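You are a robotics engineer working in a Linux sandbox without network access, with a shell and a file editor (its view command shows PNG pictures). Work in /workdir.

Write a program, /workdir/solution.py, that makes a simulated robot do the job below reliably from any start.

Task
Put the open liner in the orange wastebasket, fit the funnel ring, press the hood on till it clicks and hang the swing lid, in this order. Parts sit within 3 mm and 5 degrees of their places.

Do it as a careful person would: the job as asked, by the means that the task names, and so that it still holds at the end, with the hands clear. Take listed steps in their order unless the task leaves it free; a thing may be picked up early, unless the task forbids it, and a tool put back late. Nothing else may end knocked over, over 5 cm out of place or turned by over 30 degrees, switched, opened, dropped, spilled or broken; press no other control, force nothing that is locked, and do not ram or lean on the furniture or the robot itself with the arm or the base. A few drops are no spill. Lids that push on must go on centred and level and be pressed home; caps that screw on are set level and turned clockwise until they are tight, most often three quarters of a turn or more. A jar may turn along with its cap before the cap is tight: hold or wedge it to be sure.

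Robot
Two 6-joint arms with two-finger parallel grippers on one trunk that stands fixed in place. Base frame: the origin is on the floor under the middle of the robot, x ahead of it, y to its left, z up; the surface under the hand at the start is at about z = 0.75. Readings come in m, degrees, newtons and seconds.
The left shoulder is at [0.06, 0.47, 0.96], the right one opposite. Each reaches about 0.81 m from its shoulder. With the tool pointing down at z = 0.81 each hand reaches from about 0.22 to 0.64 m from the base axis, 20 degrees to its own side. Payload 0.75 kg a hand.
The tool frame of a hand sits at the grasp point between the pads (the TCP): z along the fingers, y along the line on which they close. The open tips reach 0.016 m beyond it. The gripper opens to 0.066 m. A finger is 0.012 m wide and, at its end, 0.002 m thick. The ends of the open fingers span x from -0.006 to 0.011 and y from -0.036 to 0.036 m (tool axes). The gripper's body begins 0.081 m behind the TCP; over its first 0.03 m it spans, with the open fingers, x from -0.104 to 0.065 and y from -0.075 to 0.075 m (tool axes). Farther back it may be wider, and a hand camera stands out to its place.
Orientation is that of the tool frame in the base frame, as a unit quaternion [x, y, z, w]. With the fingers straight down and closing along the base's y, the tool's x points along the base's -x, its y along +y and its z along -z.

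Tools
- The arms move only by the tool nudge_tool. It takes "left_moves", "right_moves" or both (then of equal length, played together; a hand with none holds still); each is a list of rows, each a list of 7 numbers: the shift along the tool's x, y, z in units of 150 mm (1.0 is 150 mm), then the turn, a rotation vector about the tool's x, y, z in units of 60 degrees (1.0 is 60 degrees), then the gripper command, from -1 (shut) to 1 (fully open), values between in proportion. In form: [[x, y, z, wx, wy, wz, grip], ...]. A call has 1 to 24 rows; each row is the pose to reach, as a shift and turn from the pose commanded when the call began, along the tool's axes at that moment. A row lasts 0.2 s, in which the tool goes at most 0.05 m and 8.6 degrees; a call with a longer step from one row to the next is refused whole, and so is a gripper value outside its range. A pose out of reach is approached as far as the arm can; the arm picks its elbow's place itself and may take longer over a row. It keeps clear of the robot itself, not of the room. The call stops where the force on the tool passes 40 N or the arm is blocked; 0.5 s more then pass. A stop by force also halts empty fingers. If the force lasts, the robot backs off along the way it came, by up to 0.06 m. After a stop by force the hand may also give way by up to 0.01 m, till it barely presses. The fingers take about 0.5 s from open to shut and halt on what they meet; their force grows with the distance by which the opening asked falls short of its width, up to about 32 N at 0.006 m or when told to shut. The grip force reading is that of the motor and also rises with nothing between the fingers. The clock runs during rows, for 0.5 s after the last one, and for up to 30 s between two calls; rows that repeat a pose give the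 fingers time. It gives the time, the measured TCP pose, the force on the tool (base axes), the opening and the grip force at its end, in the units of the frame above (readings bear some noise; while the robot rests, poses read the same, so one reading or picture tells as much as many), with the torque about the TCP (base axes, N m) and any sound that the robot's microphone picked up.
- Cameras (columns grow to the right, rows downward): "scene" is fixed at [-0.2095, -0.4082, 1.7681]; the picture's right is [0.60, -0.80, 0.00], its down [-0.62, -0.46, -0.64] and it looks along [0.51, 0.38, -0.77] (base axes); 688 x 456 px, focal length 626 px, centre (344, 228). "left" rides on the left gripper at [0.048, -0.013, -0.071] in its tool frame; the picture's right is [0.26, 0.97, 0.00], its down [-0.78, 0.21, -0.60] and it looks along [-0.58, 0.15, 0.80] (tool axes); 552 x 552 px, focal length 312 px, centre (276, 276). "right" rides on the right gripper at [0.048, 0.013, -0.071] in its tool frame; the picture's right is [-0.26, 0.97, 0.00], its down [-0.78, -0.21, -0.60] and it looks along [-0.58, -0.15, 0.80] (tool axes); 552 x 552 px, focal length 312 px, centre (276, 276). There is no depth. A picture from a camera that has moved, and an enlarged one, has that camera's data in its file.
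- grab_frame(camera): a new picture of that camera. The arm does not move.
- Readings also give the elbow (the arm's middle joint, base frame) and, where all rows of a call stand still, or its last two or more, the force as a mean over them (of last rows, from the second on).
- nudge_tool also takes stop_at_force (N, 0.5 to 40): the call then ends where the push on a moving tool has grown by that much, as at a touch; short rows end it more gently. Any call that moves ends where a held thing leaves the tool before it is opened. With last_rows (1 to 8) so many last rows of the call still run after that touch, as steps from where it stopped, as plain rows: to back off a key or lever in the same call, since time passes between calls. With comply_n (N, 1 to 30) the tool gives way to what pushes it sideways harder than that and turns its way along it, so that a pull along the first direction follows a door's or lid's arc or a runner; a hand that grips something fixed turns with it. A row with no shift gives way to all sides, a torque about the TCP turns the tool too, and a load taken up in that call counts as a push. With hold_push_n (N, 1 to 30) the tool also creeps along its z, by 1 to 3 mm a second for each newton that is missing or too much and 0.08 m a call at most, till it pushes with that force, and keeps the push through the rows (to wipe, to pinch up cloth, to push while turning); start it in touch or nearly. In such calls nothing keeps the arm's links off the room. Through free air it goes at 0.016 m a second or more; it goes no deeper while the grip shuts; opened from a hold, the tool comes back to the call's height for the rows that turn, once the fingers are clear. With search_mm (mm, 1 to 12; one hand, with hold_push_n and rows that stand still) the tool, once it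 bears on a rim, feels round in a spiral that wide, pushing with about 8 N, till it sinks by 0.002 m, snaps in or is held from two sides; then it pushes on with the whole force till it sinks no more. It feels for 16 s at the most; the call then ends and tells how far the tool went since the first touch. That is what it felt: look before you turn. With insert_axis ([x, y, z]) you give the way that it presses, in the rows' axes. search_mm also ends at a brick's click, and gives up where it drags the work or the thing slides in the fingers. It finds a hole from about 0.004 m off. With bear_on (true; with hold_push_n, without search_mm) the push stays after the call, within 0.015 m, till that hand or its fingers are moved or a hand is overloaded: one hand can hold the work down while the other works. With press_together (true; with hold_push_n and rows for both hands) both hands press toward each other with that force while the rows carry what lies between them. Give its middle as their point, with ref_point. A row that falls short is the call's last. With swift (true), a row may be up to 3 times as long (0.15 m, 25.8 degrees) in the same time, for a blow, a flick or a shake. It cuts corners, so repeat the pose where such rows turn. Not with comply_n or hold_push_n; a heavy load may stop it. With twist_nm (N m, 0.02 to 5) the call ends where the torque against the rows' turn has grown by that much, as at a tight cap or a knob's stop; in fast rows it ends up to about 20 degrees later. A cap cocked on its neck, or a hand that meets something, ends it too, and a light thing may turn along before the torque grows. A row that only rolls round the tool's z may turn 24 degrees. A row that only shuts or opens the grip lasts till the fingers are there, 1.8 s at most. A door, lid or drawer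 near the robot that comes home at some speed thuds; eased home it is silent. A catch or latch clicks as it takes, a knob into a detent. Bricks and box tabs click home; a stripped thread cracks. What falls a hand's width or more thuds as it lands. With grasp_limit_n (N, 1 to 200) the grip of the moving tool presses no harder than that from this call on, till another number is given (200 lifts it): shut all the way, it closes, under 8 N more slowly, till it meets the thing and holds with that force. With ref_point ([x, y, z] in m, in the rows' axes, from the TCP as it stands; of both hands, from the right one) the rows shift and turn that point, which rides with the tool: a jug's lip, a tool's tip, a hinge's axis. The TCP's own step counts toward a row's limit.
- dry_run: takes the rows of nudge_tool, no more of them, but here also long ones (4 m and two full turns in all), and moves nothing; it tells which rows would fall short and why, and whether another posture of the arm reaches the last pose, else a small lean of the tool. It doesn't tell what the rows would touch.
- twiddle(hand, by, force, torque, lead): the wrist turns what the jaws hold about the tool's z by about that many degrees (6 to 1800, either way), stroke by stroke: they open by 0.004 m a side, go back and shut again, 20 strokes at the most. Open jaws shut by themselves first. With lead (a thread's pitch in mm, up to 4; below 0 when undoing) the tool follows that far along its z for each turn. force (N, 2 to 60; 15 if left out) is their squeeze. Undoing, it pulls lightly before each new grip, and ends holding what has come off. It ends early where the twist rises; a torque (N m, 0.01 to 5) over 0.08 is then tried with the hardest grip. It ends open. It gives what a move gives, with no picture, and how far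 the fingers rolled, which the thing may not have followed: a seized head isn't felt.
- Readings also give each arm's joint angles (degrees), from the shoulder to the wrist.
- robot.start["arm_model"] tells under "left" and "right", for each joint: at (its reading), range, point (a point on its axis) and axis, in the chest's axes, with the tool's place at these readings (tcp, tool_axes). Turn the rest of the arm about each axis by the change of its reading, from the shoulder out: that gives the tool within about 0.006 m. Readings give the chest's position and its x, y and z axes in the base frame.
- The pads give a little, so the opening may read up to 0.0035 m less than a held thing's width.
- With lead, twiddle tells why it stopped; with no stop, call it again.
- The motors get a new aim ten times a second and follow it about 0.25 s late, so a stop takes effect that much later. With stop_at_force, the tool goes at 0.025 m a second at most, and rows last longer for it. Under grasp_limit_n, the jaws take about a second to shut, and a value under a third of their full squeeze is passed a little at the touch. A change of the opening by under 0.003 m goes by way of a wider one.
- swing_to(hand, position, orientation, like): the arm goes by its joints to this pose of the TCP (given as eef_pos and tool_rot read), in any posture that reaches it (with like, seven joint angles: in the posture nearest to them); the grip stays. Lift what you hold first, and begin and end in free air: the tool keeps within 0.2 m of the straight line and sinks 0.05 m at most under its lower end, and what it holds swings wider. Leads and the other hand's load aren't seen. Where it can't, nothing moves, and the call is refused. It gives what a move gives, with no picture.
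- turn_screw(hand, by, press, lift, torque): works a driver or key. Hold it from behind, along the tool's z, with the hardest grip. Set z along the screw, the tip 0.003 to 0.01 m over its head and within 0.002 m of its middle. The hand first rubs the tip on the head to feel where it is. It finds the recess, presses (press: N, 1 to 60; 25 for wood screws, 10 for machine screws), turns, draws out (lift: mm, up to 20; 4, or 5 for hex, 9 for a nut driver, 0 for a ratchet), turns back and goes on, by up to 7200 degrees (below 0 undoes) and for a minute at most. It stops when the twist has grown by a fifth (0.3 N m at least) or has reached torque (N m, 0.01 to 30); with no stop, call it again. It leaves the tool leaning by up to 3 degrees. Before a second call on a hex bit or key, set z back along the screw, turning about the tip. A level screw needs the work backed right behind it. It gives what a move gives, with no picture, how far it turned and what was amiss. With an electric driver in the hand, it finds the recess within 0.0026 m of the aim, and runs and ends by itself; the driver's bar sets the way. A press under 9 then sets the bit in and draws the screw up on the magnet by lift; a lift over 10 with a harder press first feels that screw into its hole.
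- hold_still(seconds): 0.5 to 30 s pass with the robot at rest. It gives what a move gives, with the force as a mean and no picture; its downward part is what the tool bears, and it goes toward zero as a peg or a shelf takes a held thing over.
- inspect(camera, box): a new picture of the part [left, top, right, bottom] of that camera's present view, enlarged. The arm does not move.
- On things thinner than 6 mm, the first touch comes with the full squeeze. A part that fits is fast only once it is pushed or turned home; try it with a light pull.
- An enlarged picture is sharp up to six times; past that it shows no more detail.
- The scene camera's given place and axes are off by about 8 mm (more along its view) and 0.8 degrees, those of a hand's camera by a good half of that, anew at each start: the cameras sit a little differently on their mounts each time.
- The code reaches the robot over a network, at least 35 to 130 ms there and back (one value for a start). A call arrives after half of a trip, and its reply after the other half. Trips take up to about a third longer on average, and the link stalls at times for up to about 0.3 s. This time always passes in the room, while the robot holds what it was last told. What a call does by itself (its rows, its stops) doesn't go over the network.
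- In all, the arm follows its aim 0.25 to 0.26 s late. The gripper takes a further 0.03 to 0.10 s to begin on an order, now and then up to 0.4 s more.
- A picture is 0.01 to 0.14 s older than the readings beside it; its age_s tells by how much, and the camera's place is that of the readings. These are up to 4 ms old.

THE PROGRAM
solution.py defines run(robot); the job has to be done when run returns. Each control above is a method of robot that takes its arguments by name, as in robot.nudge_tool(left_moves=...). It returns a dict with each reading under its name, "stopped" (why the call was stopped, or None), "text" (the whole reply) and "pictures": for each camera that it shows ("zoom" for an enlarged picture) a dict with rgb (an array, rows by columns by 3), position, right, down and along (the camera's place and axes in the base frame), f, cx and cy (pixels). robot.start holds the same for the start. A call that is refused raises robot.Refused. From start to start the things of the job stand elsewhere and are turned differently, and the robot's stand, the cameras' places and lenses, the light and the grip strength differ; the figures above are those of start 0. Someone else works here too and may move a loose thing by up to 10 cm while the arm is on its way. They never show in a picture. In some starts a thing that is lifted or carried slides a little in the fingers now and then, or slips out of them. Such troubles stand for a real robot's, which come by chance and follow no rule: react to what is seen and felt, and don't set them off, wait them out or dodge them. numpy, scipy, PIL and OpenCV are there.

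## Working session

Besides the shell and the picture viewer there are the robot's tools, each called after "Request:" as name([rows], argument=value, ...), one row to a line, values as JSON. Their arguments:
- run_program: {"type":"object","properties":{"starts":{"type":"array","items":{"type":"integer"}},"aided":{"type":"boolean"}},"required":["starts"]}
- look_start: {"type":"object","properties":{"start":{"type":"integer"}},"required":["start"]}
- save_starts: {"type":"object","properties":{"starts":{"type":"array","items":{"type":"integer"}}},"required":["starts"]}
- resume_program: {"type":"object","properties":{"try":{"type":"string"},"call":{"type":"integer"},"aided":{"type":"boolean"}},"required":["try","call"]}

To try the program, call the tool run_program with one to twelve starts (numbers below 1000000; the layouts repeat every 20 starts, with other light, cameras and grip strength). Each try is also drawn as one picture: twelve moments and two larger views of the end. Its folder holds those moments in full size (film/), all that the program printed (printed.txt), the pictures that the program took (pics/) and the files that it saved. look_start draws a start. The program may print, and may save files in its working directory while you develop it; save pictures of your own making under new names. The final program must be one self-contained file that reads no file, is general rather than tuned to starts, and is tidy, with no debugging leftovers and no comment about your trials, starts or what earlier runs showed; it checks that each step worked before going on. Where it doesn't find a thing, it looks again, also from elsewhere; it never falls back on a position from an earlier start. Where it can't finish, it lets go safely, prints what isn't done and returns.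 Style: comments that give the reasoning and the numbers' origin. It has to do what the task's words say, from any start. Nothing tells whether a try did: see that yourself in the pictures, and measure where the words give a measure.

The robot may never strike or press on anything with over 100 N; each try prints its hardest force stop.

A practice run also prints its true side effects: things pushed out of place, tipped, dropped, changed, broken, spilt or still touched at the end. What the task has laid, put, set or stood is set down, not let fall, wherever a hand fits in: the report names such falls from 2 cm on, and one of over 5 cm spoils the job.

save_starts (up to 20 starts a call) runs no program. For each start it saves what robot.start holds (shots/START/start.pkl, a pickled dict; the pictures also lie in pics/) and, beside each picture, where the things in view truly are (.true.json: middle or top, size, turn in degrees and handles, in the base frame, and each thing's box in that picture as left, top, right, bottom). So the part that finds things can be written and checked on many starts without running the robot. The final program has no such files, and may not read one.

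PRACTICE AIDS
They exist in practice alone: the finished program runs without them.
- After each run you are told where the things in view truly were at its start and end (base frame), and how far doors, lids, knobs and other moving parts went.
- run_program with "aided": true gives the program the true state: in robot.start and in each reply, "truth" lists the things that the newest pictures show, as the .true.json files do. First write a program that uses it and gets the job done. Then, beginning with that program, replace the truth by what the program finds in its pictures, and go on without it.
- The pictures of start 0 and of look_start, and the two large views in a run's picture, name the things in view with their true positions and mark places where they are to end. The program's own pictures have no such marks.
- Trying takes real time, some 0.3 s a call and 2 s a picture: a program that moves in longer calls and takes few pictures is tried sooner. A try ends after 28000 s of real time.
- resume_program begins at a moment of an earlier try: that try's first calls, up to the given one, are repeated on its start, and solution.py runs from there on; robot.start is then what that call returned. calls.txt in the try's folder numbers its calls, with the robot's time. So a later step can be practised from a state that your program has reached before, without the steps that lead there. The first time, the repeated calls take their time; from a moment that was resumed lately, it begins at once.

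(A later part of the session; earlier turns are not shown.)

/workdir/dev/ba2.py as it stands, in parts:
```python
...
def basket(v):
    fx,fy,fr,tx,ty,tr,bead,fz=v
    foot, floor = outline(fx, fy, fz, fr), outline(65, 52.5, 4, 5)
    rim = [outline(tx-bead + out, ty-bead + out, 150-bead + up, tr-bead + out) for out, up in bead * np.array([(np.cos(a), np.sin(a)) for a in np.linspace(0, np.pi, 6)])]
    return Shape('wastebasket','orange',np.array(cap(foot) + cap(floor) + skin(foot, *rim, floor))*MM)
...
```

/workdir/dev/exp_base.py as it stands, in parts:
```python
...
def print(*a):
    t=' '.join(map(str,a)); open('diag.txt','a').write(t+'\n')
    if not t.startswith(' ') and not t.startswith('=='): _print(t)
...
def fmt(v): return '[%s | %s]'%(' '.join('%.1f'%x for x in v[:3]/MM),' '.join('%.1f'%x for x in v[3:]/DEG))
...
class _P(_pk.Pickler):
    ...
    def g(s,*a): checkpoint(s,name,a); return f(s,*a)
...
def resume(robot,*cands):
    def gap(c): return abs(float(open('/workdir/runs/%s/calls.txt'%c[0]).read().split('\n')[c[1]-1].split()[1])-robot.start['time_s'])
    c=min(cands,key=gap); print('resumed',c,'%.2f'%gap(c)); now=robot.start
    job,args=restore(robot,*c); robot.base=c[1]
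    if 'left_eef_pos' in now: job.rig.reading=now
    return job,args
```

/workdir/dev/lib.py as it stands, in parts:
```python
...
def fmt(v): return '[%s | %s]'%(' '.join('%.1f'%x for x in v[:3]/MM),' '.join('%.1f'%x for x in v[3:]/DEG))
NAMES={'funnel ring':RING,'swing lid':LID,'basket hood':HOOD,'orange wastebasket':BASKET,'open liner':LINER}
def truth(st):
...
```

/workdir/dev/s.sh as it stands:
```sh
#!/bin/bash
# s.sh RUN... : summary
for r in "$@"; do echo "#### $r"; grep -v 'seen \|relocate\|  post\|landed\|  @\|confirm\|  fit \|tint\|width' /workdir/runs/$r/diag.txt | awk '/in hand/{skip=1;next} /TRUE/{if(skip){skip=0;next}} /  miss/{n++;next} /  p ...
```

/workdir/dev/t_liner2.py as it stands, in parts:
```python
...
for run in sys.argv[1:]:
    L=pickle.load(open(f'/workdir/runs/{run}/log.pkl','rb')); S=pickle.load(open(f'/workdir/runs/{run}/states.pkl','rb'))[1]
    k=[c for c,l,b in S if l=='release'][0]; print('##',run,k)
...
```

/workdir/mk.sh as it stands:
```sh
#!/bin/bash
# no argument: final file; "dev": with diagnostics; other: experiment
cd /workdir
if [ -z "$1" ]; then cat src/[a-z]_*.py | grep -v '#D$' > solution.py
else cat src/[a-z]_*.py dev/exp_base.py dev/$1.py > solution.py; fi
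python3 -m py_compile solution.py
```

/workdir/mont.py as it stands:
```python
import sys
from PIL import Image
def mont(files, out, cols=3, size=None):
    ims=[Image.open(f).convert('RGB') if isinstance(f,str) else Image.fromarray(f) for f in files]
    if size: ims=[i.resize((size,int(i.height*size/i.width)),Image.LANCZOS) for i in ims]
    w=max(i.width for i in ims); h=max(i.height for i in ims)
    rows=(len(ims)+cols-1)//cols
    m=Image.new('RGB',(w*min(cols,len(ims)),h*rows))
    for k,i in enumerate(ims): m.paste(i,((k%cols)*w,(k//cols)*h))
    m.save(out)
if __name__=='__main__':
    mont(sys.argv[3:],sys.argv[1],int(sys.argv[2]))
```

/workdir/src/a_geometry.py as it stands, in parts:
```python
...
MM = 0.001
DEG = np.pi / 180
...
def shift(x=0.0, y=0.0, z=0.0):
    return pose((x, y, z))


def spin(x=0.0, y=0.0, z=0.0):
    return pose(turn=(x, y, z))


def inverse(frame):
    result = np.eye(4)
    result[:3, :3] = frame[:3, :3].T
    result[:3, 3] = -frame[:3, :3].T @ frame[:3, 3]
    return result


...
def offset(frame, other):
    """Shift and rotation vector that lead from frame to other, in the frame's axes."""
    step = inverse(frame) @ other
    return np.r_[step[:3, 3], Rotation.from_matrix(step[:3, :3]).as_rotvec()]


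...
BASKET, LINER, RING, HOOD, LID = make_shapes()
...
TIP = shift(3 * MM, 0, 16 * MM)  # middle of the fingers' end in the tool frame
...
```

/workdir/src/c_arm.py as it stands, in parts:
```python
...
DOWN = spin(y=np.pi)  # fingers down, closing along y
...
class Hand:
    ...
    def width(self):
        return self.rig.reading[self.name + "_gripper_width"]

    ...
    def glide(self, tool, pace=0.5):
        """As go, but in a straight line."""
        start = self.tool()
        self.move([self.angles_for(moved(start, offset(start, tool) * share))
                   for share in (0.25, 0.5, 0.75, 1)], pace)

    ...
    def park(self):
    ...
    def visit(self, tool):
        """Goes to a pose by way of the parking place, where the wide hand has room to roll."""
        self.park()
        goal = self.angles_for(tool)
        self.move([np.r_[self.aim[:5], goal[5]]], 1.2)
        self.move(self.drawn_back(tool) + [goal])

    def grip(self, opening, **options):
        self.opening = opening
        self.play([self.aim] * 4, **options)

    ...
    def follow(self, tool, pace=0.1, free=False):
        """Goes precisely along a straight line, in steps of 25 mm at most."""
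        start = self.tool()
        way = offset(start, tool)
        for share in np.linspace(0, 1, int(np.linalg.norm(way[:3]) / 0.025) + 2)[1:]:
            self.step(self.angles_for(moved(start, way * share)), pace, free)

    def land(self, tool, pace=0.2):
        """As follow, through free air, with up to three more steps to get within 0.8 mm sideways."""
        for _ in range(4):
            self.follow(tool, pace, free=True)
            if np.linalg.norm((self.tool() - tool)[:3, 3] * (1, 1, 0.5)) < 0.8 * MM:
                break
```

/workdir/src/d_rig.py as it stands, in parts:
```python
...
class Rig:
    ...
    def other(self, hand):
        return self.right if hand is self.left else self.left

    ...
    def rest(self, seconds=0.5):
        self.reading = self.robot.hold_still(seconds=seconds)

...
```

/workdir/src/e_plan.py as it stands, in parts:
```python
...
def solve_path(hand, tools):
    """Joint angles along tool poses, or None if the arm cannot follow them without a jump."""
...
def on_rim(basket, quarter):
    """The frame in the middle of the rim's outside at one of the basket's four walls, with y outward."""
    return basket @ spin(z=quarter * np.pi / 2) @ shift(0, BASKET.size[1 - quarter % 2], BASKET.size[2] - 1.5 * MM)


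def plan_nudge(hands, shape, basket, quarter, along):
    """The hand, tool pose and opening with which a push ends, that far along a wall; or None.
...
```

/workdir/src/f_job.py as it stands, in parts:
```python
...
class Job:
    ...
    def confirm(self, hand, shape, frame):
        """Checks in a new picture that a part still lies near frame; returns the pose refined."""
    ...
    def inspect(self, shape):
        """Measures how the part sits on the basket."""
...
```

```bash
cd /workdir; dev/s.sh 035_start133 035_start137 035_start145 035_start126
```

```text
#### 035_start133
== liner ['r -42,46/0 l16 t -82 c9'] 49.4
(4 looks) sits [-0.2 -1.2 -0.0 | -0.0 -0.0 1.5]
 TRUE liner [ -0.4 3.1 -13. ] yaw tilt 0 0.886
== funnel ring ['r 0,47/40 l 8 t 999 c7'] 168.5
(2 looks) went in [-0.8 0.2 1.3 | 0.0 0.1 -0.1] highest 1.4 [-0.8, 0.5, 1.4]
 sits [2.0 3.0 0.8 | 0.2 0.1 -0.0]
 TRUE funnel ring [-2.7 -3.5 66. ] yaw 0.0 tilt 0 0 
== nudge right 0 3.0 [-0.2 -33.0 -11.0 | -12.6 0.0 179.6] 314.3
 TRUE funnel ring [-2. 0.4 65. ] yaw 0.0 tilt 0 0 
 sits [1.8 -0.2 0.4 | -0.1 0.0 -0.1]
 TRUE funnel ring [-2. 0.4 65. ] yaw 0.0 tilt 0 0 
== hood ['r 61,0/0 l 0 t 32 c0'] 370.1
(2 looks) went in [-2.8 1.7 2.9 | -0.2 0.1 -0.9] highest 3.3 [-0.1, -1.2, 1.3]
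 sits [0.4 2.4 4.4 | 0.5 0.2 -0.2]
 TRUE hood [ 0. 0. 92.] yaw 0.0 tilt 0 0 
 press [0.0 57.0 18.0 | -13.5 16.9 76.3] [0.0 -57.0 18.0 | 32.0 20.4 -111.6]
 resync [-1.54414256 0.1251121 -0.394213 0.26164294 0.34785781 -1.44574763]
 push 0.5 [6.1, -7.9, 9.4] [-1.8, 1.0, 4.9] [ 0.8 -1.6 6.9] [2.2 0.7 7.1]
 !! 255 nudge_tool snap None
 push 0.75 [3.9, -3.7, 12.6] [1.3, 2.5, 6.6] [ 0.7 -1.2 7. ] [1.8 0.5 6.1]
== swing lid ['l 0,0/0 l40 t 8 c11'] 532.6
(2 looks) went in [0.2 -0.3 1.0 | -0.2 -0.4 0.1] highest 1.6 [0.4, -1.1, -1.6]
 sits [0.9 -0.3 1.2 | 0.2 -0.1 0.1]
 TRUE swing lid [ -1. 0.2 106. ] yaw 0.0 tilt 0 0 
 resync [ 1.41376335 -0.27552193 0.4912803 0.01826456 0.26057214 1.51554826]
Done.
cpu 83
#### 035_start137
== liner ['l 60,-29/0 l16 t 107 c10'] 50.3
(3 looks) sits [2.5 0.7 -0.0 | 0.0 0.0 0.2]
 TRUE liner [ 1.6 1.6 -13. ] yaw tilt 0 0.886
== nudge left 1 2.6 [-1.2 0.9 -41.8 | 7.0 16.0 1.0] 167.9
 gauge 0.036 0.1
 TRUE liner [ 1.3 0.6 -13. ] yaw tilt 0 0.887
 sits [1.6 0.4 -0.0 | 0.0 -0.0 -0.1]
 TRUE liner [ 1.6 1.6 -13. ] yaw tilt 0 0.886
== funnel ring ['r 62,0/35 l 0 t -54 c6'] 221.8
Trouble: the funnel ring is not where it was.
== funnel ring ['r 60,0/40 l 8 t -55 c3'] 279.7
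(2 looks) went in [0.2 0.7 2.3 | 0.2 0.0 0.0] highest 2.6 [-0.4, 0.2, -0.7]
 sits [2.6 0.3 -0.3 | -0.3 -0.1 -0.0]
 TRUE funnel ring [ 3.2 -0. 65. ] yaw 0.0 tilt 0 0 
== nudge left 3 2.6 [-0.4 -33.0 -11.0 | -49.6 0.0 173.0] 399.2
 TRUE funnel ring [ 0. 0. 65.] yaw 0.0 tilt 0 0 
 sits [-0.8 0.7 0.5 | -0.2 -0.0 0.1]
 TRUE funnel ring [ 0. 0. 65.] yaw 0.0 tilt 0 0 
== hood ['r 61,0/0 l 0 t 70 c0', 'l 61,0/0 l40 t 20 c6'] 446.8
(2 looks) went in [2.2 1.5 -1.4 | 0.4 -0.1 -0.2] highest -0.9 [1.5, -1.8, -0.7]
 sits [-0.1 0.2 2.8 | 0.0 -0.3 -0.1]
 press [-0.0 57.0 18.0 | -28.0 17.8 53.6] [0.0 -57.0 18.0 | 39.0 -1.4 -120.3]
 push 0.75 [-4.6, 2.5, 6.3] [-0.3, -0.6, 5.3] [ 1.6 -2.3 7.5] [1. 1.1 3.1]
 !! 335 nudge_tool snap None
 push 1.0 [-1.2, 0.0, 7.8] [3.9, 4.4, 8.2] [ 1.5 -2.2 6.3] [1.3 1.3 1.9]
== swing lid ['l 0,0/0 l24 t 19 c7'] 677.7
(3 looks) went in [0.5 -2.3 5.2 | -0.5 -0.2 0.2] highest 5.8 [-0.3, -0.3, 0.7]
(2 looks) went in [0.2 -1.9 7.2 | -0.3 -0.5 1.3] highest 8.0 [-8.1, 7.0, -2.7]
(2 looks) went in [2.1 -0.5 0.5 | 0.0 -0.7 0.2] highest 1.4 [4.5, -4.2, 2.1]
 sits [0.7 -0.5 1.0 | 0.3 0.2 0.1]
 TRUE swing lid [ 2.2 0.3 106. ] yaw 0.0 tilt 0 0 
Done.
cpu 99
#### 035_start145
== liner ['l 30,46/0 l40 t 999 c22'] 52.8
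(4 looks) resync [ 3.68319406 3.14230942 -3.21300475 0.02227649 -0.32555749 5.19453355]
 sits [2.4 2.7 -0.0 | -0.0 -0.1 -0.6]
 TRUE liner [ 3.3 3.7 -13. ] yaw tilt 0 0.886
== nudge left 2 3.1 [5.3 0.9 -53.8 | 6.8 -32.0 -2.0] 212.2
 gauge 0.0355 0.1
 TRUE liner [ 0.1 -1.4 -12. ] yaw tilt 0 0.888
 sits [-0.7 -1.3 -0.0 | -0.0 -0.0 3.3]
 TRUE liner [ -1.4 -0.1 -13. ] yaw tilt 0 0.886
== funnel ring ['r 60,0/40 l16 t 12 c16'] 273.1
(2 looks) went in [2.3 0.4 1.9 | -0.1 -0.5 0.8] highest 2.6 [2.6, 0.8, 0.2]
 sits [3.9 1.5 1.5 | 0.1 0.0 0.2]
 TRUE funnel ring [ 2.8 1.5 65. ] yaw 0.0 tilt 0 0 
== nudge right 3 4.1 [1.3 -33.0 -11.0 | -49.6 -0.0 173.0] 412.8
 TRUE funnel ring [-0.1 2.8 65. ] yaw -1.0 tilt 0 0 
 sits [0.7 2.0 1.3 | 0.1 0.1 -0.2]
 TRUE funnel ring [-0.1 2.8 65. ] yaw -1.0 tilt 0 0 
== hood ['r 61,0/0 l16 t 53 c1'] 461.8
(2 looks) went in [3.4 3.6 -1.8 | -0.7 0.1 0.1] highest -0.8 [2.9, 3.4, -0.7]
 sits [1.2 0.2 3.5 | -0.7 -0.3 1.3]
 TRUE hood [ 0. 0. 92.] yaw 0.0 tilt 0 0 
 press [55.0 -57.0 18.0 | -10.5 18.1 -59.0] [-55.0 57.0 18.0 | -8.6 4.7 122.6]
 push 0.75 [2.7, -2.4, 9.8] [-5.6, -5.2, 5.2] [ 1.4 -0.8 7.1] [0.5 1.6 3.2]
 !! 297 nudge_tool snap None
 push 1.0 [-1.2, 0.9, 9.0] [-2.8, -2.7, 4.8] [ 1.2 -0.4 7.2] [0.5 1.7 2.1]
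== swing lid ['l 0,0/0 l40 t 33 c9'] 646.5
(2 looks) went in [0.4 -1.1 2.5 | -0.5 0.0 -0.2] highest 2.9 [2.8, -4.1, -0.1]
 sits [1.6 1.3 1.1 | 1.7 0.5 -0.9]
 TRUE swing lid [ 2.8 0.1 106. ] yaw 0.0 tilt 1 0 
Done.
cpu 98
#### 035_start126
== liner ['l 30,46/0 l40 t 18 c17'] 49.5
(3 looks) sits [4.6 2.5 -0.0 | 0.1 -0.1 -0.7]
 TRUE liner [ 5.5 3.2 -13. ] yaw tilt 0 0.886
== nudge right 1 4.8 [1.0 0.9 -41.8 | 6.8 32.0 2.0] 156.9
 gauge 0.0362 0.0
 TRUE liner [ 0.7 1.9 -11. ] yaw tilt 0 0.889
 sits [1.2 0.6 -0.0 | 0.1 -0.0 -2.7]
 TRUE liner [ 0.3 0.9 -13. ] yaw tilt 0 0.886
== funnel ring ['r 0,47/40 l 8 t 15 c4'] 215.5
(2 looks) went in [-0.6 -1.1 2.3 | -1.2 -0.0 -0.1] highest 3.7 [1.3, 3.0, -0.8]
 sits [1.3 -1.8 3.5 | -0.0 -0.1 -1.0]
 TRUE funnel ring [-2. -2.5 65. ] yaw -1.0 tilt 0 0 
== hood ['r 61,0/0 l 0 t 5 c0', 'r 61,0/0 l40 t 30 c4'] 341.2
(2 looks)Trouble: a pose is out of the right hand's reach.
== hood ['r 61,0/0 l40 t 30 c4'] 625.0
(3 looks) went in [4.6 -3.4 -0.2 | 0.3 0.0 -2.1] highest 0.1 [5.9, 4.8, -0.5]
 sits [1.0 -1.7 2.8 | 0.4 0.3 -1.1]
 TRUE hood [ 0. 0. 92.] yaw 0.0 tilt 0 0 
 press [55.0 -57.0 18.0 | 34.7 33.8 83.7] [-55.0 57.0 18.0 | -16.7 19.9 138.2]
 push 0.75 [-2.6, 1.3, 5.9] [0.1, 1.0, 8.1] [3.1 0.2 5.2] [ 1.8 -0.1 3.1]
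 !! 384 nudge_tool snap None
 push 1.0 [-2.5, 2.4, 7.8] [4.1, 3.0, 10.2] [3. 0.5 4.7] [ 2.3 -0.2 1.8]
== swing lid ['l 0,0/0 l48 t 15 c8'] 820.1
(2 looks) went in [0.0 0.1 1.1 | -0.4 -0.8 0.0] highest 2.3 [-5.0, 3.6, -1.9]
 sits [-0.5 0.7 1.4 | 0.6 0.5 -0.8]
 TRUE swing lid [ 0. 0. 106.] yaw 1.0 tilt 0 0 
Done.
cpu 139
```

```bash
cd /workdir/dev && cat > t_liner3.py <<'E'
from lib import *
for run in sys.argv[1:]:
    log=pickle.load(open(f'/workdir/runs/{run}/log.pkl','rb')); last=None; b=None; print('###',run)
    marks={c:l for c,l,_ in pickle.load(open(f'/workdir/runs/{run}/states.pkl','rb'))[1]}
    for i,(n,kw,r) in enumerate(log):
        if i in marks: print('   @',i,marks[i])
        T={t['name']:t for t in r.get('truth',[])}; t=T.get('open liner'); b=T.get('orange wastebasket',b); g=T.get('funnel ring')
        if not t or not b or t['centre'][2]>.83 or np.hypot(*np.subtract(t['centre'],b['centre'])[:2])>.02: continue
        R=spin(z=-b['yaw']*DEG)[:3,:3]; c=(np.array(t['corners'])-b['centre'])@R.T/MM
        d=R@np.subtract(t['centre'],b['centre'])/MM
        key=np.r_[d[:2],t['top_z']/MM]
        if last is None or np.abs(key-last).max()>.9:
            print(i,n,d.round(1),t['top_z'],'cm',c.mean(0)[:2].round(1),c[:,2].round(0),'basket' if 'orange wastebasket' in T else 'old',b['centre'][:2],b['yaw'],b['tilt'],'ring',g and (R@np.subtract(g['centre'],b['centre'])/MM).round(0)); last=key
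E
python3 t_liner3.py 035_start126 035_start145 035_start133 035_start137
```

```text
### 035_start126
   @ 16 complete
   @ 23 pick
   @ 35 insert
62 nudge_tool [-0.7 -1.9  4. ] 0.906 cm [-1.3 -1.4] [ 75. -55. -53. -51.] basket [0.572, 0.012] 111.0 0 ring [-159.  158.  -63.]
   @ 63 release
63 nudge_tool [ 1.2 -2.6  4. ] 0.905 cm [ 0.2 -2.2] [ 76.  77. -53. -51.] basket [0.572, 0.012] 111.0 0 ring [-159.  158.  -63.]
64 nudge_tool [  5.5   3.2 -13. ] 0.886 cm [5.1 3.4] [-71. -71. -31. -71.] basket [0.572, 0.012] 111.0 0 ring [-159.  158.  -63.]
   @ 67 inspect
82 nudge_tool [  5.5   3.2 -12. ] 0.889 cm [4.7 3.3] [-69. -69.  61.  34.] basket [0.57, 0.011] 111.0 2 ring [-159.  156.  -64.]
83 nudge_tool [  6.6   6.  -12. ] 0.891 cm [6.2 6.4] [-67. -69.  60.  60.] basket [0.57, 0.011] 111.0 1 ring [-159.  156.  -64.]
84 nudge_tool [  6.2   5.2 -13. ] 0.886 cm [5.8 5.1] [-71. -31. -31.  35.] basket [0.571, 0.011] 110.0 0 ring [-161.  154.  -63.]
85 nudge_tool [  6.2   5.2 -13. ] 0.889 cm [6.4 5.9] [-69. -70.  61.  60.] basket [0.57, 0.01] 110.0 1 ring [-160.  153.  -64.]
86 nudge_tool [  6.5   6.1 -13. ] 0.887 cm [6.5 6.1] [-70.  61. -70.  61.] basket [0.57, 0.01] 110.0 0 ring [-160.  153.  -63.]
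88 nudge_tool [  4.9   4.6 -12. ] 0.888 cm [4.9 5.4] [-70. -69. -69.  61.] basket [0.57, 0.01] 110.0 0 ring [-160.  153.  -63.]
89 nudge_tool [  3.6   4.  -12. ] 0.888 cm [3.7 4.2] [-70. -69. -69.  61.] basket [0.57, 0.01] 110.0 0 ring [-160.  153.  -63.]
90 nudge_tool [  0.7   1.9 -11. ] 0.889 cm [0.9 1.8] [-69. -68. -68.  61.] basket [0.569, 0.01] 110.0 0 ring [-161.  152.  -63.]
92 nudge_tool [  1.6   1.5 -12. ] 0.888 cm [1.6 2.1] [-69.  61. -44.  61.] basket [0.569, 0.01] 110.0 0 ring [-161.  152.  -63.]
93 nudge_tool [  0.3   0.9 -13. ] 0.886 cm [1.  1.2] [-71. -71. -31. -71.] basket [0.569, 0.01] 110.0 0 ring [-161.  152.  -63.]
   @ 96 inspect
   @ 102 complete
   @ 110 pick
   @ 125 insert
144 nudge_tool [  1.6   1.5 -13. ] 0.887 cm [1.5 1.9] [ 61. -71.  61. -70.] basket [0.57, 0.01] 110.0 0 ring [-3. -2. 75.]
145 nudge_tool [  1.6   1.5 -12. ] 0.889 cm [1.8 1.2] [ 61. -71.  61. -68.] basket [0.57, 0.01] 110.0 0 ring [-3. -2. 71.]
146 hold_still [  1.6   1.5 -12. ] 0.888 cm [1.9 1.5] [ 61. -71.  61. -69.] basket [0.57, 0.01] 110.0 0 ring [-3. -1. 71.]
148 nudge_tool [  1.3   0.6 -12. ] 0.888 cm [1.5 0.5] [ 61. -71.  61. -69.] basket [0.569, 0.01] 110.0 0 ring [-3. -2. 71.]
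   @ 151 release
152 nudge_tool [  0.3   0.9 -12. ] 0.889 cm [0.7 0.5] [ 61. -71.  61. -68.] basket [0.569, 0.01] 110.0 0 ring [-2. -3. 70.]
153 nudge_tool [  0.3   0.9 -12. ] 0.888 cm [0.3 0.9] [ 61. -71.  61. -69.] basket [0.569, 0.01] 110.0 0 ring [-1. -4. 72.]
154 nudge_tool [  0.3   0.9 -12. ] 0.889 cm [0.6 0.3] [ 61.  61.  62. -68.] basket [0.569, 0.01] 110.0 0 ring [-2. -2. 69.]
156 nudge_tool [  0.7   1.9 -12. ] 0.889 cm [0.8 1.6] [ 62. -70.  61. -68.] basket [0.569, 0.009] 110.0 0 ring [-2. -2. 69.]
157 nudge_tool [ -0.3   2.2 -13. ] 0.886 cm [-0.7  2.4] [-71. -71. -31. -71.] basket [0.569, 0.01] 110.0 0 ring [-3. -1. 73.]
158 nudge_tool [ -0.6   1.3 -12. ] 0.888 cm [0.  1.6] [ 61. -71.  61. -69.] basket [0.569, 0.01] 110.0 0 ring [-2. -3. 70.]
159 nudge_tool [ -0.6   1.3 -12. ] 0.889 cm [-0.1  1.1] [ 61.  61.  62. -68.] basket [0.569, 0.01] 110.0 0 ring [-2. -3. 69.]
160 nudge_tool [  0.3   0.9 -11. ] 0.889 cm [0.  0.8] [ 62.  62.  63. -68.] basket [0.569, 0.009] 110.0 0 ring [-1. -3. 68.]
161 nudge_tool [ -0.6   1.3 -12. ] 0.889 cm [-0.9  1.1] [ 61.  61.  62. -68.] basket [0.569, 0.01] 110.0 0 ring [-2. -3. 69.]
162 nudge_tool [ -1.5   1.6 -12. ] 0.888 cm [-1.6  1.4] [ 61.  61. -69. -69.] basket [0.569, 0.01] 110.0 0 ring [-2. -2. 65.]
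   @ 166 inspect
   @ 173 complete
   @ 174 pick
   @ 191 release
   @ 207 pick
   @ 222 insert
   @ 239 take_stock
   @ 244 release
   @ 280 inspect
   @ 306 pick
   @ 321 insert
346 nudge_tool [ -0.3   2.2 -12. ] 0.887 cm [-0.9  1.9] [ 61.  61.   9. -69.] basket [0.569, 0.009] 110.0 0 ring [-1. -1. 66.]
347 nudge_tool [ -1.2   2.6 -13. ] 0.887 cm [-1.   2.2] [ 61. -71.  61. -70.] basket [0.569, 0.009] 110.0 0 ring [-1.  0. 65.]
   @ 353 release
   @ 357 inspect
   @ 364 press
384 nudge_tool [ -1.5   1.6 -13. ] 0.887 cm [-1.   1.7] [ 61.  61.  61. -70.] basket [0.569, 0.009] 110.0 0 ring [ 1. -0. 65.]
   @ 387 complete
   @ 394 pick
   @ 407 insert
422 nudge_tool [ -2.8   1.2 -12. ] 0.888 cm [-2.1  1.4] [ 62.  61.  61. -69.] basket [0.569, 0.012] 113.0 0 ring [ 0.  0. 65.]
423 nudge_tool [ -2.8   1.1 -12. ] 0.887 cm [-2.   1.6] [ 62.  61.  61. -70.] basket [0.569, 0.012] 112.0 0 ring [ 0.  0. 66.]
   @ 429 release
   @ 433 inspect
### 035_start145
   @ 16 complete
   @ 23 pick
   @ 45 insert
82 nudge_tool [ 3.  -4.1 -2. ] 0.9 cm [ 2.7 -4.5] [ 69.  71. -57. -57.] basket [0.463, -0.069] 132.0 0 ring [-214.  103.  -63.]
83 nudge_tool [ 2.2 -2.  -4. ] 0.897 cm [ 1.5 -2.4] [ 66.  68. -60. -60.] basket [0.463, -0.069] 132.0 0 ring [-214.  103.  -63.]
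84 nudge_tool [ 3.7 -3.3 -4. ] 0.897 cm [ 2.8 -2.9] [ 66.  68. -60. -60.] basket [0.463, -0.069] 132.0 0 ring [-214.  103.  -63.]
   @ 85 release
85 nudge_tool [ 2.3 -3.4 -4. ] 0.897 cm [ 1.8 -3.6] [ 67.  68. -59. -59.] basket [0.462, -0.069] 132.0 0 ring [-215.  102.  -63.]
86 nudge_tool [  2.8   1.6 -12. ] 0.889 cm [2.5 2.1] [-71.  61. -68.  61.] basket [0.462, -0.069] 132.0 0 ring [-215.  102.  -63.]
87 nudge_tool [  3.3   3.7 -13. ] 0.886 cm [3.2 3.9] [ 22. -71. -31. -71.] basket [0.462, -0.069] 132.0 0 ring [-215.  102.  -63.]
   @ 89 inspect
112 nudge_tool [  3.4   2.3 -13. ] 0.887 cm [3.4 3. ] [ 61. -71.  22. -70.] basket [0.463, -0.07] 132.0 0 ring [-214.  102.  -63.]
113 nudge_tool [  2.8   0.1 -12. ] 0.887 cm [2.2 1. ] [ 61. -71.  35. -69.] basket [0.463, -0.07] 132.0 0 ring [-214.  102.  -63.]
114 nudge_tool [  0.7  -0.7 -12. ] 0.888 cm [0.7 0. ] [ 61. -71.  48. -69.] basket [0.463, -0.07] 132.0 0 ring [-214.  102.  -63.]
116 nudge_tool [ -1.4  -0.1 -13. ] 0.886 cm [-1.2 -0.2] [ 61. -71. -71. -71.] basket [0.463, -0.07] 132.0 0 ring [-214.  102.  -63.]
   @ 120 inspect
   @ 126 complete
   @ 134 pick
   @ 149 insert
169 nudge_tool [ -0.7  -0.7 -13. ] 0.887 cm [-1.  -0.8] [ 61. -31.  22. -70.] basket [0.463, -0.07] 132.0 0 ring [ 1.  0. 72.]
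   @ 175 release
176 nudge_tool [ -0.7   0.7 -12. ] 0.888 cm [-0.6  0.5] [ 61.  -5.  22. -69.] basket [0.463, -0.07] 132.0 0 ring [ 2.  1. 70.]
177 nudge_tool [ -0.7   0.7 -13. ] 0.887 cm [-0.9  0.8] [ 61. -31.  22. -70.] basket [0.463, -0.07] 132.0 0 ring [ 2. -1. 71.]
178 nudge_tool [  0.6   2.2 -13. ] 0.886 cm [0.1 2.3] [-71.  -5. -71.  -5.] basket [0.463, -0.07] 132.0 0 ring [ 1.  0. 69.]
182 nudge_tool [  0.6   2.1 -13. ] 0.887 cm [0.6 2.1] [ 61. -71.   8. -70.] basket [0.463, -0.071] 133.0 0 ring [ 2.  1. 69.]
183 nudge_tool [  0.6   2.1 -13. ] 0.886 cm [0.5 2. ] [-71. -18. -71. -18.] basket [0.463, -0.071] 133.0 0 ring [ 2.  1. 69.]
   @ 190 inspect
207 hold_still [  2.    3.6 -13. ] 0.886 cm [1.8 3.8] [-71. -71. -44. -71.] basket [0.464, -0.071] 133.0 0 ring [-0.  3. 65.]
   @ 210 inspect
   @ 219 complete
   @ 227 pick
   @ 241 insert
259 nudge_tool [  1.3   2.9 -12. ] 0.887 cm [1.8 3.1] [ 61.  35. -70. -70.] basket [0.464, -0.071] 133.0 0 ring [-0.  1. 65.]
260 nudge_tool [  2.    2.2 -12. ] 0.888 cm [1.6 2.6] [ 61.  61. -69. -70.] basket [0.464, -0.071] 132.0 0 ring [ 0.  0. 65.]
   @ 266 release
   @ 270 inspect
   @ 277 press
289 nudge_tool [  2.    2.2 -12. ] 0.887 cm [1.8 2.7] [ 61.  61. -70. -70.] basket [0.464, -0.071] 132.0 0 ring [ 0.  0. 65.]
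   @ 300 complete
   @ 308 pick
   @ 324 insert
342 nudge_tool [  1.3   1.5 -12. ] 0.888 cm [1.5 2. ] [ 62.  61. -70. -69.] basket [0.463, -0.071] 132.0 0 ring [ 1. -1. 66.]
343 nudge_tool [  2.    2.2 -12. ] 0.887 cm [2.  2.9] [ 61.  61. -70. -70.] basket [0.464, -0.071] 132.0 0 ring [ 1.  1. 65.]
   @ 349 release
   @ 353 inspect
### 035_start133
   @ 16 complete
   @ 23 pick
   @ 38 insert
   @ 73 release
73 nudge_tool [ 0.2  6.1 -8. ] 0.894 cm [-2.1  6.3] [ 62. -62. -64.  65.] basket [0.404, -0.097] -169.0 0 ring [ 46. 253. -63.]
74 nudge_tool [ -0.4   3.1 -13. ] 0.887 cm [-0.5  2.9] [ 61. -70.  61. -71.] basket [0.404, -0.097] -169.0 0 ring [ 46. 253. -63.]
75 nudge_tool [ -0.4   3.1 -13. ] 0.886 cm [-0.5  2.6] [-71. -44.  -5. -71.] basket [0.404, -0.097] -169.0 0 ring [ 46. 253. -63.]
   @ 77 inspect
   @ 84 complete
   @ 92 pick
   @ 109 insert
   @ 133 release
134 nudge_tool [ -1.6   2.3 -12. ] 0.889 cm [-1.6  2.1] [ 61.  61.  61. -68.] basket [0.404, -0.097] -169.0 0 ring [-2. -3. 69.]
135 nudge_tool [ -1.6   2.3 -12. ] 0.888 cm [-1.6  2.3] [ 61.  48.  61. -68.] basket [0.404, -0.097] -169.0 0 ring [-1. -3. 70.]
136 nudge_tool [ -1.6   2.3 -12. ] 0.889 cm [-1.4  1.8] [ 62.  61.  61. -68.] basket [0.404, -0.097] -169.0 0 ring [-2. -3. 69.]
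137 nudge_tool [ -1.6   2.3 -12. ] 0.888 cm [-1.3  2.3] [ 61. -44.  61. -69.] basket [0.404, -0.097] -169.0 0 ring [-3. -3. 70.]
139 nudge_tool [ -1.6   2.3 -12. ] 0.889 cm [-1.7  1.6] [ 62.  61.  61. -68.] basket [0.404, -0.097] -169.0 0 ring [-3. -3. 69.]
140 nudge_tool [ -1.8   1.4 -12. ] 0.889 cm [-1.3  1.3] [ 62.  61.  61. -68.] basket [0.404, -0.097] -169.0 0 ring [-3. -3. 68.]
141 nudge_tool [ -1.6   2.3 -12. ] 0.889 cm [-1.2  1.5] [ 62.  61.  61. -68.] basket [0.404, -0.097] -169.0 0 ring [-2. -3. 68.]
142 nudge_tool [ -0.8   1.2 -12. ] 0.889 cm [-1.1  1. ] [ 62.  61.  61. -68.] basket [0.404, -0.097] -169.0 0 ring [-2. -3. 67.]
   @ 148 inspect
166 nudge_tool [  0.4   2.  -13. ] 0.887 cm [0.4 2.2] [ 61.  61.  61. -70.] basket [0.404, -0.097] -169.0 0 ring [-2.  0. 65.]
167 nudge_tool [  0.4   2.  -13. ] 0.886 cm [0.4 2.2] [ 61.  61.  61. -71.] basket [0.404, -0.097] -169.0 0 ring [-2.  0. 65.]
   @ 171 inspect
   @ 180 complete
   @ 188 pick
   @ 203 insert
219 nudge_tool [  0.4   2.  -13. ] 0.887 cm [0.4 2.2] [ 61. -71.  61. -70.] basket [0.404, -0.097] -169.0 0 ring [-1.  0. 65.]
   @ 226 release
   @ 230 inspect
   @ 237 press
252 nudge_tool [  0.4   2.  -13. ] 0.886 cm [0.4 2.2] [ 61. -71.  61. -71.] basket [0.404, -0.097] -169.0 0 ring [ 0.  0. 65.]
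255 nudge_tool [  0.2   1.  -13. ] 0.886 cm [0.2 1.2] [ 61. -71.  61. -71.] basket [0.404, -0.098] -169.0 0 ring [ 0.  0. 65.]
   @ 258 complete
   @ 265 pick
   @ 277 insert
   @ 300 release
   @ 304 inspect
### 035_start137
   @ 16 complete
   @ 23 pick
   @ 38 insert
68 nudge_tool [ 3.8  1.9 -7. ] 0.895 cm [2.6 1.5] [ 61. -66. -62. -62.] basket [0.502, 0.048] 19.0 0 ring [-124. -170.  -63.]
69 nudge_tool [ 5.1 -0.7 -4. ] 0.898 cm [ 4.7 -1.6] [ 64. -62. -58. -58.] basket [0.502, 0.048] 19.0 0 ring [-124. -170.  -63.]
70 nudge_tool [ 5.4  0.3 -6. ] 0.896 cm [4.5 0. ] [ 63. -64. -61. -61.] basket [0.502, 0.048] 19.0 0 ring [-124. -170.  -63.]
   @ 71 release
71 nudge_tool [ 5.1 -0.7 -4. ] 0.898 cm [ 4.6 -1.9] [ 64. -62. -59. -59.] basket [0.502, 0.048] 19.0 0 ring [-124. -170.  -63.]
72 nudge_tool [  2.5   1.2 -13. ] 0.887 cm [2.3 1.3] [-71.  61. -70.  61.] basket [0.502, 0.048] 19.0 0 ring [-124. -170.  -63.]
73 nudge_tool [  1.6   1.6 -13. ] 0.886 cm [2.1 1.4] [ -5. -71. -71. -44.] basket [0.502, 0.048] 19.0 0 ring [-124. -170.  -63.]
   @ 75 inspect
98 nudge_tool [  1.3   0.6 -13. ] 0.886 cm [1.3 0.6] [ 61. -71.  61. -71.] basket [0.502, 0.048] 19.0 0 ring [-124. -170.  -63.]
99 hold_still [  1.3   0.6 -13. ] 0.887 cm [1.  0.7] [ 61. -70.  61. -71.] basket [0.502, 0.048] 19.0 0 ring [-124. -170.  -63.]
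100 nudge_tool [  1.6   1.6 -13. ] 0.886 cm [1.4 0.9] [-71. -71. -71. -44.] basket [0.502, 0.048] 19.0 0 ring [-124. -170.  -63.]
   @ 104 inspect
   @ 110 complete
   @ 119 pick
   @ 124 take_stock
   @ 144 pick
   @ 158 insert
178 nudge_tool [  1.3   0.6 -13. ] 0.886 cm [1.4 0.9] [ -5. -71. -71. -31.] basket [0.502, 0.048] 19.0 0 ring [ 1. -0. 73.]
   @ 184 release
186 nudge_tool [  1.6   1.6 -13. ] 0.886 cm [1.4 0.9] [ -5. -71. -71. -44.] basket [0.502, 0.048] 19.0 0 ring [ 4.  1. 74.]
   @ 199 inspect
   @ 220 inspect
   @ 229 complete
   @ 230 pick
   @ 247 release
   @ 264 pick
   @ 279 insert
   @ 303 release
   @ 307 inspect
   @ 315 press
   @ 338 complete
   @ 345 pick
   @ 358 insert
386 nudge_tool [  1.3   0.6 -13. ] 0.886 cm [1.  0.7] [ -5. -71. -71. -71.] basket [0.502, 0.049] 19.0 0 ring [-1.  0. 65.]
387 nudge_tool [  1.6   1.6 -12. ] 0.887 cm [1.6 1.6] [ 61. -70. -70.  61.] basket [0.502, 0.048] 19.0 0 ring [ 0.  0. 66.]
390 nudge_tool [  1.6   1.5 -13. ] 0.886 cm [1.6 1.5] [ 61. -71. -71.  61.] basket [0.502, 0.048] 20.0 0 ring [ 0.  0. 66.]
   @ 443 release
   @ 447 inspect
```

```bash
cd /workdir && cat > dev/exp14.py <<'E'
def T(job,label,hand):
    job.rig.rest(); r=job.rig.reading; TT={t['name']:t for t in r['truth']}; t=TT.get('open liner'); b=TT.get('orange wastebasket')
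    if not (t and b): print('  --',label,'unseen',hand.width()); return
    R=spin(z=-b['yaw']*DEG)[:3,:3]; c=(np.array(t['corners'])-b['centre'])@R.T/MM; e=c[1]-c[0]; e2=c[2]-c[3]
    print('  --',label,(R@np.subtract(t['centre'],b['centre'])/MM).round(1),'top',t['top_z'],'cm',c.mean(0)[:2].round(1),'yaw %.1f'%((np.arctan2(e[1]+e2[1],e[0]+e2[0])/DEG+45)%90-45),'w %.1f'%(hand.width()/MM),r[hand.name+'_grasp_force'],r[hand.name+'_contact_force'],b['centre'],b['tilt'],fmt(offset(job.basket,hand.tool()@TIP@DOWN)))
def wedge(job,depth,lift):
    frame=job.basket@job.loose; opts=[]
    for hand,lean,flip in itertools.product(job.rig.hands,range(-40,41,8),(0,np.pi)):
        tool=frame@shift(0,0,.132-depth)@spin(y=lean*DEG)@spin(z=flip)@DOWN@inverse(TIP)
        p=solve_path(hand,[shift(z=depth+.035)@tool,tool])
        if p is not None: opts.append((abs(lean)+max(0,55*DEG-p[:,2].min())/DEG,lean,hand,tool))
    c,lean,hand,tool=min(opts,key=lambda o:o[0]); print('== wedge',hand.name,c,lean)
    job.rig.other(hand).park(); hand.opening=.03; hand.visit(shift(z=depth+.035)@tool)
    seen=job.confirm(hand,LINER,frame); tool=seen@inverse(frame)@tool; goal=seen@inverse(job.loose)@shift(z=.004)@inverse(seen)@tool
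    hand.land(tool,.3); T(job,'in',hand)
    for w in (40,46,52,58,66):
        hand.grip(w*MM); T(job,'w %d'%w,hand)
    hand.follow(shift(z=lift)@tool); T(job,'lifted',hand)
    job.rig.rest(5); T(job,'5 s',hand)
    hand.land(shift(z=lift)@goal); T(job,'over',hand)
    hand.land(shift(z=.001)@goal); T(job,'down',hand)
    hand.grip(.04); T(job,'let go',hand)
    hand.follow(shift(z=.03)@hand.tool(),.3); hand.glide(shift(z=.04)@hand.tool(),.3); hand.park(); job.inspect(LINER)
def main(robot):
    job,_=resume(robot,('033_start125',94))
    for h in job.rig.hands: h.caution=1
    job.inspect(LINER); wedge(job,.042,.012)
E
./mk.sh exp14
```

```text
(no output)
```

Request:
resume_program(try="033_start125", call=94, aided=true)

```text
start 125: the program ran to its end; ended at 298 s after 56 calls; force stops 0; side effects: none; picture: runs/036_start125/film.png
truly, at the start (base frame, m): open liner middle [0.42, 0.105, 0.808]; funnel ring middle [0.53, -0.297, 0.762], turned -60.0 degrees; swing lid middle [0.404, 0.283, 0.772], turned -82.0 degrees; basket hood middle [0.441, -0.502, 0.778], turned 81.0 degrees; orange wastebasket middle [0.463, -0.069, 0.825], turned 132.0 degrees
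truly, at the end (base frame, m): open liner middle [0.46, -0.065, 0.812]; desk bin top [0.463, -0.068, 0.754], turned 132.0 degrees; funnel ring middle [0.53, -0.297, 0.762], turned -60.0 degrees; swing lid middle [0.404, 0.283, 0.772], turned -82.0 degrees; basket hood middle [0.441, -0.502, 0.778], turned 81.0 degrees; orange wastebasket middle [0.463, -0.068, 0.825], turned 132.0 degrees; paper cup middle [0.72, 0.02, 0.806], turned -90.0 degrees
truly, parts that move: spray bottle trigger turns from 0 (shut) to 20 (open) degrees: -0 at the start, -0 to -0 on the way, -0 at the end
resumed ('033_start125', 94) 0.00
cpu 1
```

```bash
cd /workdir; cat runs/036_start125/diag.txt
```

```text
resumed ('033_start125', 94) 0.00
  @ 94 inspect
  fit 1 of 1 1.00/108 0.99/176 cam [0.9 0.9 0.2 | 0.2 0.0 -0.1] basket [-1.5 2.7 -0.0 | 0.0 0.0 0.4]
  tint 0.99
  sits [3.5 -5.9 0.0 | -0.0 -0.0 -1.0]
   TRUE liner [  3.8  -6.2 -13. ] yaw  tilt  0 0.886 basket [0.462, -0.069, 0.825] 133.0
== wedge right 24.094036749821548 0
  confirm 0.88/153 [1.6 -0.3 0.3 | 0.2 -0.2 0.3]
  -- in [  3.8  -6.2 -13. ] top 0.886 cm [ 3.8 -6.2] yaw -1.5 w 29.9 0.0 [-6.9, -6.8, -1.5] [0.462, -0.069, 0.825] 0 [5.1 -4.8 93.3 | -0.6 -0.9 179.2]
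  -- w 40 [  3.8  -6.2 -13. ] top 0.886 cm [ 3.8 -6.2] yaw -1.5 w 40.0 0.0 [4.7, 4.4, -0.2] [0.462, -0.069, 0.825] 0 [4.6 -7.1 93.5 | -0.4 0.0 179.2]
  -- w 46 [  3.8  -6.2 -13. ] top 0.886 cm [ 3.8 -6.2] yaw -1.5 w 46.1 0.1 [-8.9, -9.5, -1.4] [0.462, -0.069, 0.825] 0 [4.4 -5.7 95.3 | -0.3 -0.6 179.2]
  -- w 52 [  3.8  -6.2 -13. ] top 0.886 cm [ 3.9 -6.4] yaw -1.3 w 51.9 0.1 [-4.6, -4.8, -0.6] [0.462, -0.069, 0.825] 0 [4.2 -6.1 95.6 | -0.1 -0.5 179.3]
  -- w 58 [  4.5  -6.9 -13. ] top 0.887 cm [ 4.6 -6. ] yaw -1.7 w 58.0 0.0 [4.1, 2.5, 0.2] [0.463, -0.069, 0.826] 1 [5.1 -7.6 95.5 | -0.5 -0.1 179.2]
  -- w 66 [  3.7  -4.8 -12. ] top 0.889 cm [ 3.7 -3.8] yaw -1.1 w 65.8 0.1 [-5.1, -5.1, -0.8] [0.464, -0.067, 0.827] 2 [4.9 -6.2 96.1 | -0.5 -0.5 179.2]
  -- lifted [  3.8  -4.8 -12. ] top 0.887 cm [ 3.3 -5. ] yaw -0.3 w 65.8 0.1 [3.1, 2.8, 0.8] [0.463, -0.068, 0.825] 0 [4.9 -7.9 107.3 | -0.3 0.2 179.3]
  -- 5 s [  3.8  -4.8 -12. ] top 0.887 cm [ 3.3 -5. ] yaw -0.3 w 65.8 0.1 [2.7, 1.8, 0.5] [0.463, -0.068, 0.825] 0 [4.9 -7.6 107.5 | -0.3 0.0 179.3]
  -- over [  4.2   0.2 -13. ] top 0.886 cm [ 4.3 -0.5] yaw 0.9 w 65.8 0.0 [2.4, 1.4, -1.6] [0.463, -0.068, 0.825] 0 [0.9 -1.0 106.7 | 0.4 0.4 -179.6]
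  -- down [  4.2   0.2 -13. ] top 0.887 cm [4.6 0.6] yaw 1.6 w 65.8 0.1 [-5.0, -4.0, -1.5] [0.463, -0.068, 0.825] 0 [0.8 -0.3 96.6 | 0.4 0.4 -179.6]
  -- let go [  4.2   0.2 -13. ] top 0.886 cm [4.6 0.6] yaw 1.6 w 40.0 0.0 [4.6, 3.7, 0.2] [0.463, -0.068, 0.825] 0 [1.2 -0.1 96.6 | 0.6 0.5 -179.8]
  @ 144 inspect
  fit 1 of 1 1.00/108 0.99/176 cam [1.7 1.3 0.0 | 0.1 0.1 0.0] basket [-1.4 -0.1 -0.0 | 0.1 0.1 -0.4]
  tint 0.98
  sits [3.7 -0.4 0.0 | -0.1 -0.1 0.8]
   TRUE liner [  4.2   0.2 -13. ] yaw  tilt  0 0.886 basket [0.463, -0.068, 0.825] 132.0
cpu 1
```

```bash
cd /workdir && cat > dev/exp15.py <<'E'
def TR(job):
    job.rig.rest(); r=job.rig.reading; TT={t['name']:t for t in r['truth']}; t=TT.get('open liner'); b=TT.get('orange wastebasket')
    if not (t and b): return None
    R=spin(z=-b['yaw']*DEG)[:3,:3]; c=(np.array(t['corners'])-b['centre'])@R.T/MM; e=c[1]-c[0]+c[2]-c[3]; f=c[3]-c[0]+c[2]-c[1]
    y=np.mean([(np.arctan2(v[1],v[0])/DEG+45)%90-45 for v in (e,f)])
    return (c.mean(0)[:2]*4+(R@np.subtract(t['centre'],b['centre'])/MM)[:2])/5,y,t['top_z'],b['centre'],b['tilt']
def T(job,label):
    v=TR(job); print('  --',label,*([v[0].round(1),'yaw %.1f'%v[1],*v[2:]] if v else ['unseen'])); return v
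def push(job,q,beyond,rise):
    rig=job.rig; v=TR(job)
    if v: job.loose=shift(*v[0]*MM,.004)@spin(z=v[1]*DEG)
    mid=(spin(z=-q*np.pi/2)@job.loose)[0,3]
    hand,tool,opening=plan_nudge(rig.hands,LINER,job.basket,q,mid)
    print('== push',q,beyond,rise,hand.name,fmt(offset(on_rim(job.basket,q),tool@TIP@DOWN)))
    rig.other(hand).park(); frame=job.basket@job.loose; hand.opening=opening+.026
    hand.visit(shift(z=.08)@tool); tool=job.confirm(hand,LINER,frame)@inverse(frame)@tool
    hand.land(shift(z=-rise/3)@tool,.3); T(job,'in')
    ws=np.arange(opening+.016,opening-2*beyond-1e-4,-.004)
    if not rise:
        for w in ws: hand.grip(w)
    else:
        for k,w in enumerate(ws):
            hand.opening=w; hand.follow(shift(z=-rise/3+rise*(k+1)/len(ws))@tool,.03)
    T(job,'pushed'); hand.grip(opening+.026); hand.follow(shift(z=.045)@tool,.3); hand.glide(shift(z=.035)@hand.tool(),.3); T(job,'out'); hand.park()
def main(robot):
    job,_=resume(robot,('033_start125',94))
    for h in job.rig.hands: h.caution=1
    job.inspect(LINER)
    for q,b,r in ((0,.004,.015),(2,.004,.015),(1,.002,.015),(3,.002,.015),(0,.004,0),(2,.004,0),(1,.002,0),(3,.002,0)): push(job,q,b,r)
    job.inspect(LINER)
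E
./mk.sh exp15
```

```text
(no output)
```

Request:
resume_program(try="033_start125", call=94, aided=true)

```text
start 125: the program ran to its end; ended at 632 s after 214 calls; force stops 0; side effects: none; picture: runs/037_start125/film.png
truly, at the start (base frame, m): open liner middle [0.42, 0.105, 0.808]; funnel ring middle [0.53, -0.297, 0.762], turned -60.0 degrees; swing lid middle [0.404, 0.283, 0.772], turned -82.0 degrees; basket hood middle [0.441, -0.502, 0.778], turned 81.0 degrees; orange wastebasket middle [0.463, -0.069, 0.825], turned 132.0 degrees
truly, at the end (base frame, m): open liner middle [0.474, -0.074, 0.812]; desk bin top [0.471, -0.077, 0.754], turned 129.0 degrees; funnel ring middle [0.53, -0.297, 0.762], turned -60.0 degrees; swing lid middle [0.404, 0.283, 0.772], turned -82.0 degrees; basket hood middle [0.441, -0.502, 0.778], turned 81.0 degrees; orange wastebasket middle [0.471, -0.077, 0.825], turned 129.0 degrees; paper cup middle [0.72, 0.02, 0.806], turned -90.0 degrees
truly, parts that move: spray bottle trigger turns from 0 (shut) to 20 (open) degrees: -0 at the start, -0 to -0 on the way, -0 at the end
resumed ('033_start125', 94) 0.00
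cpu 7
```

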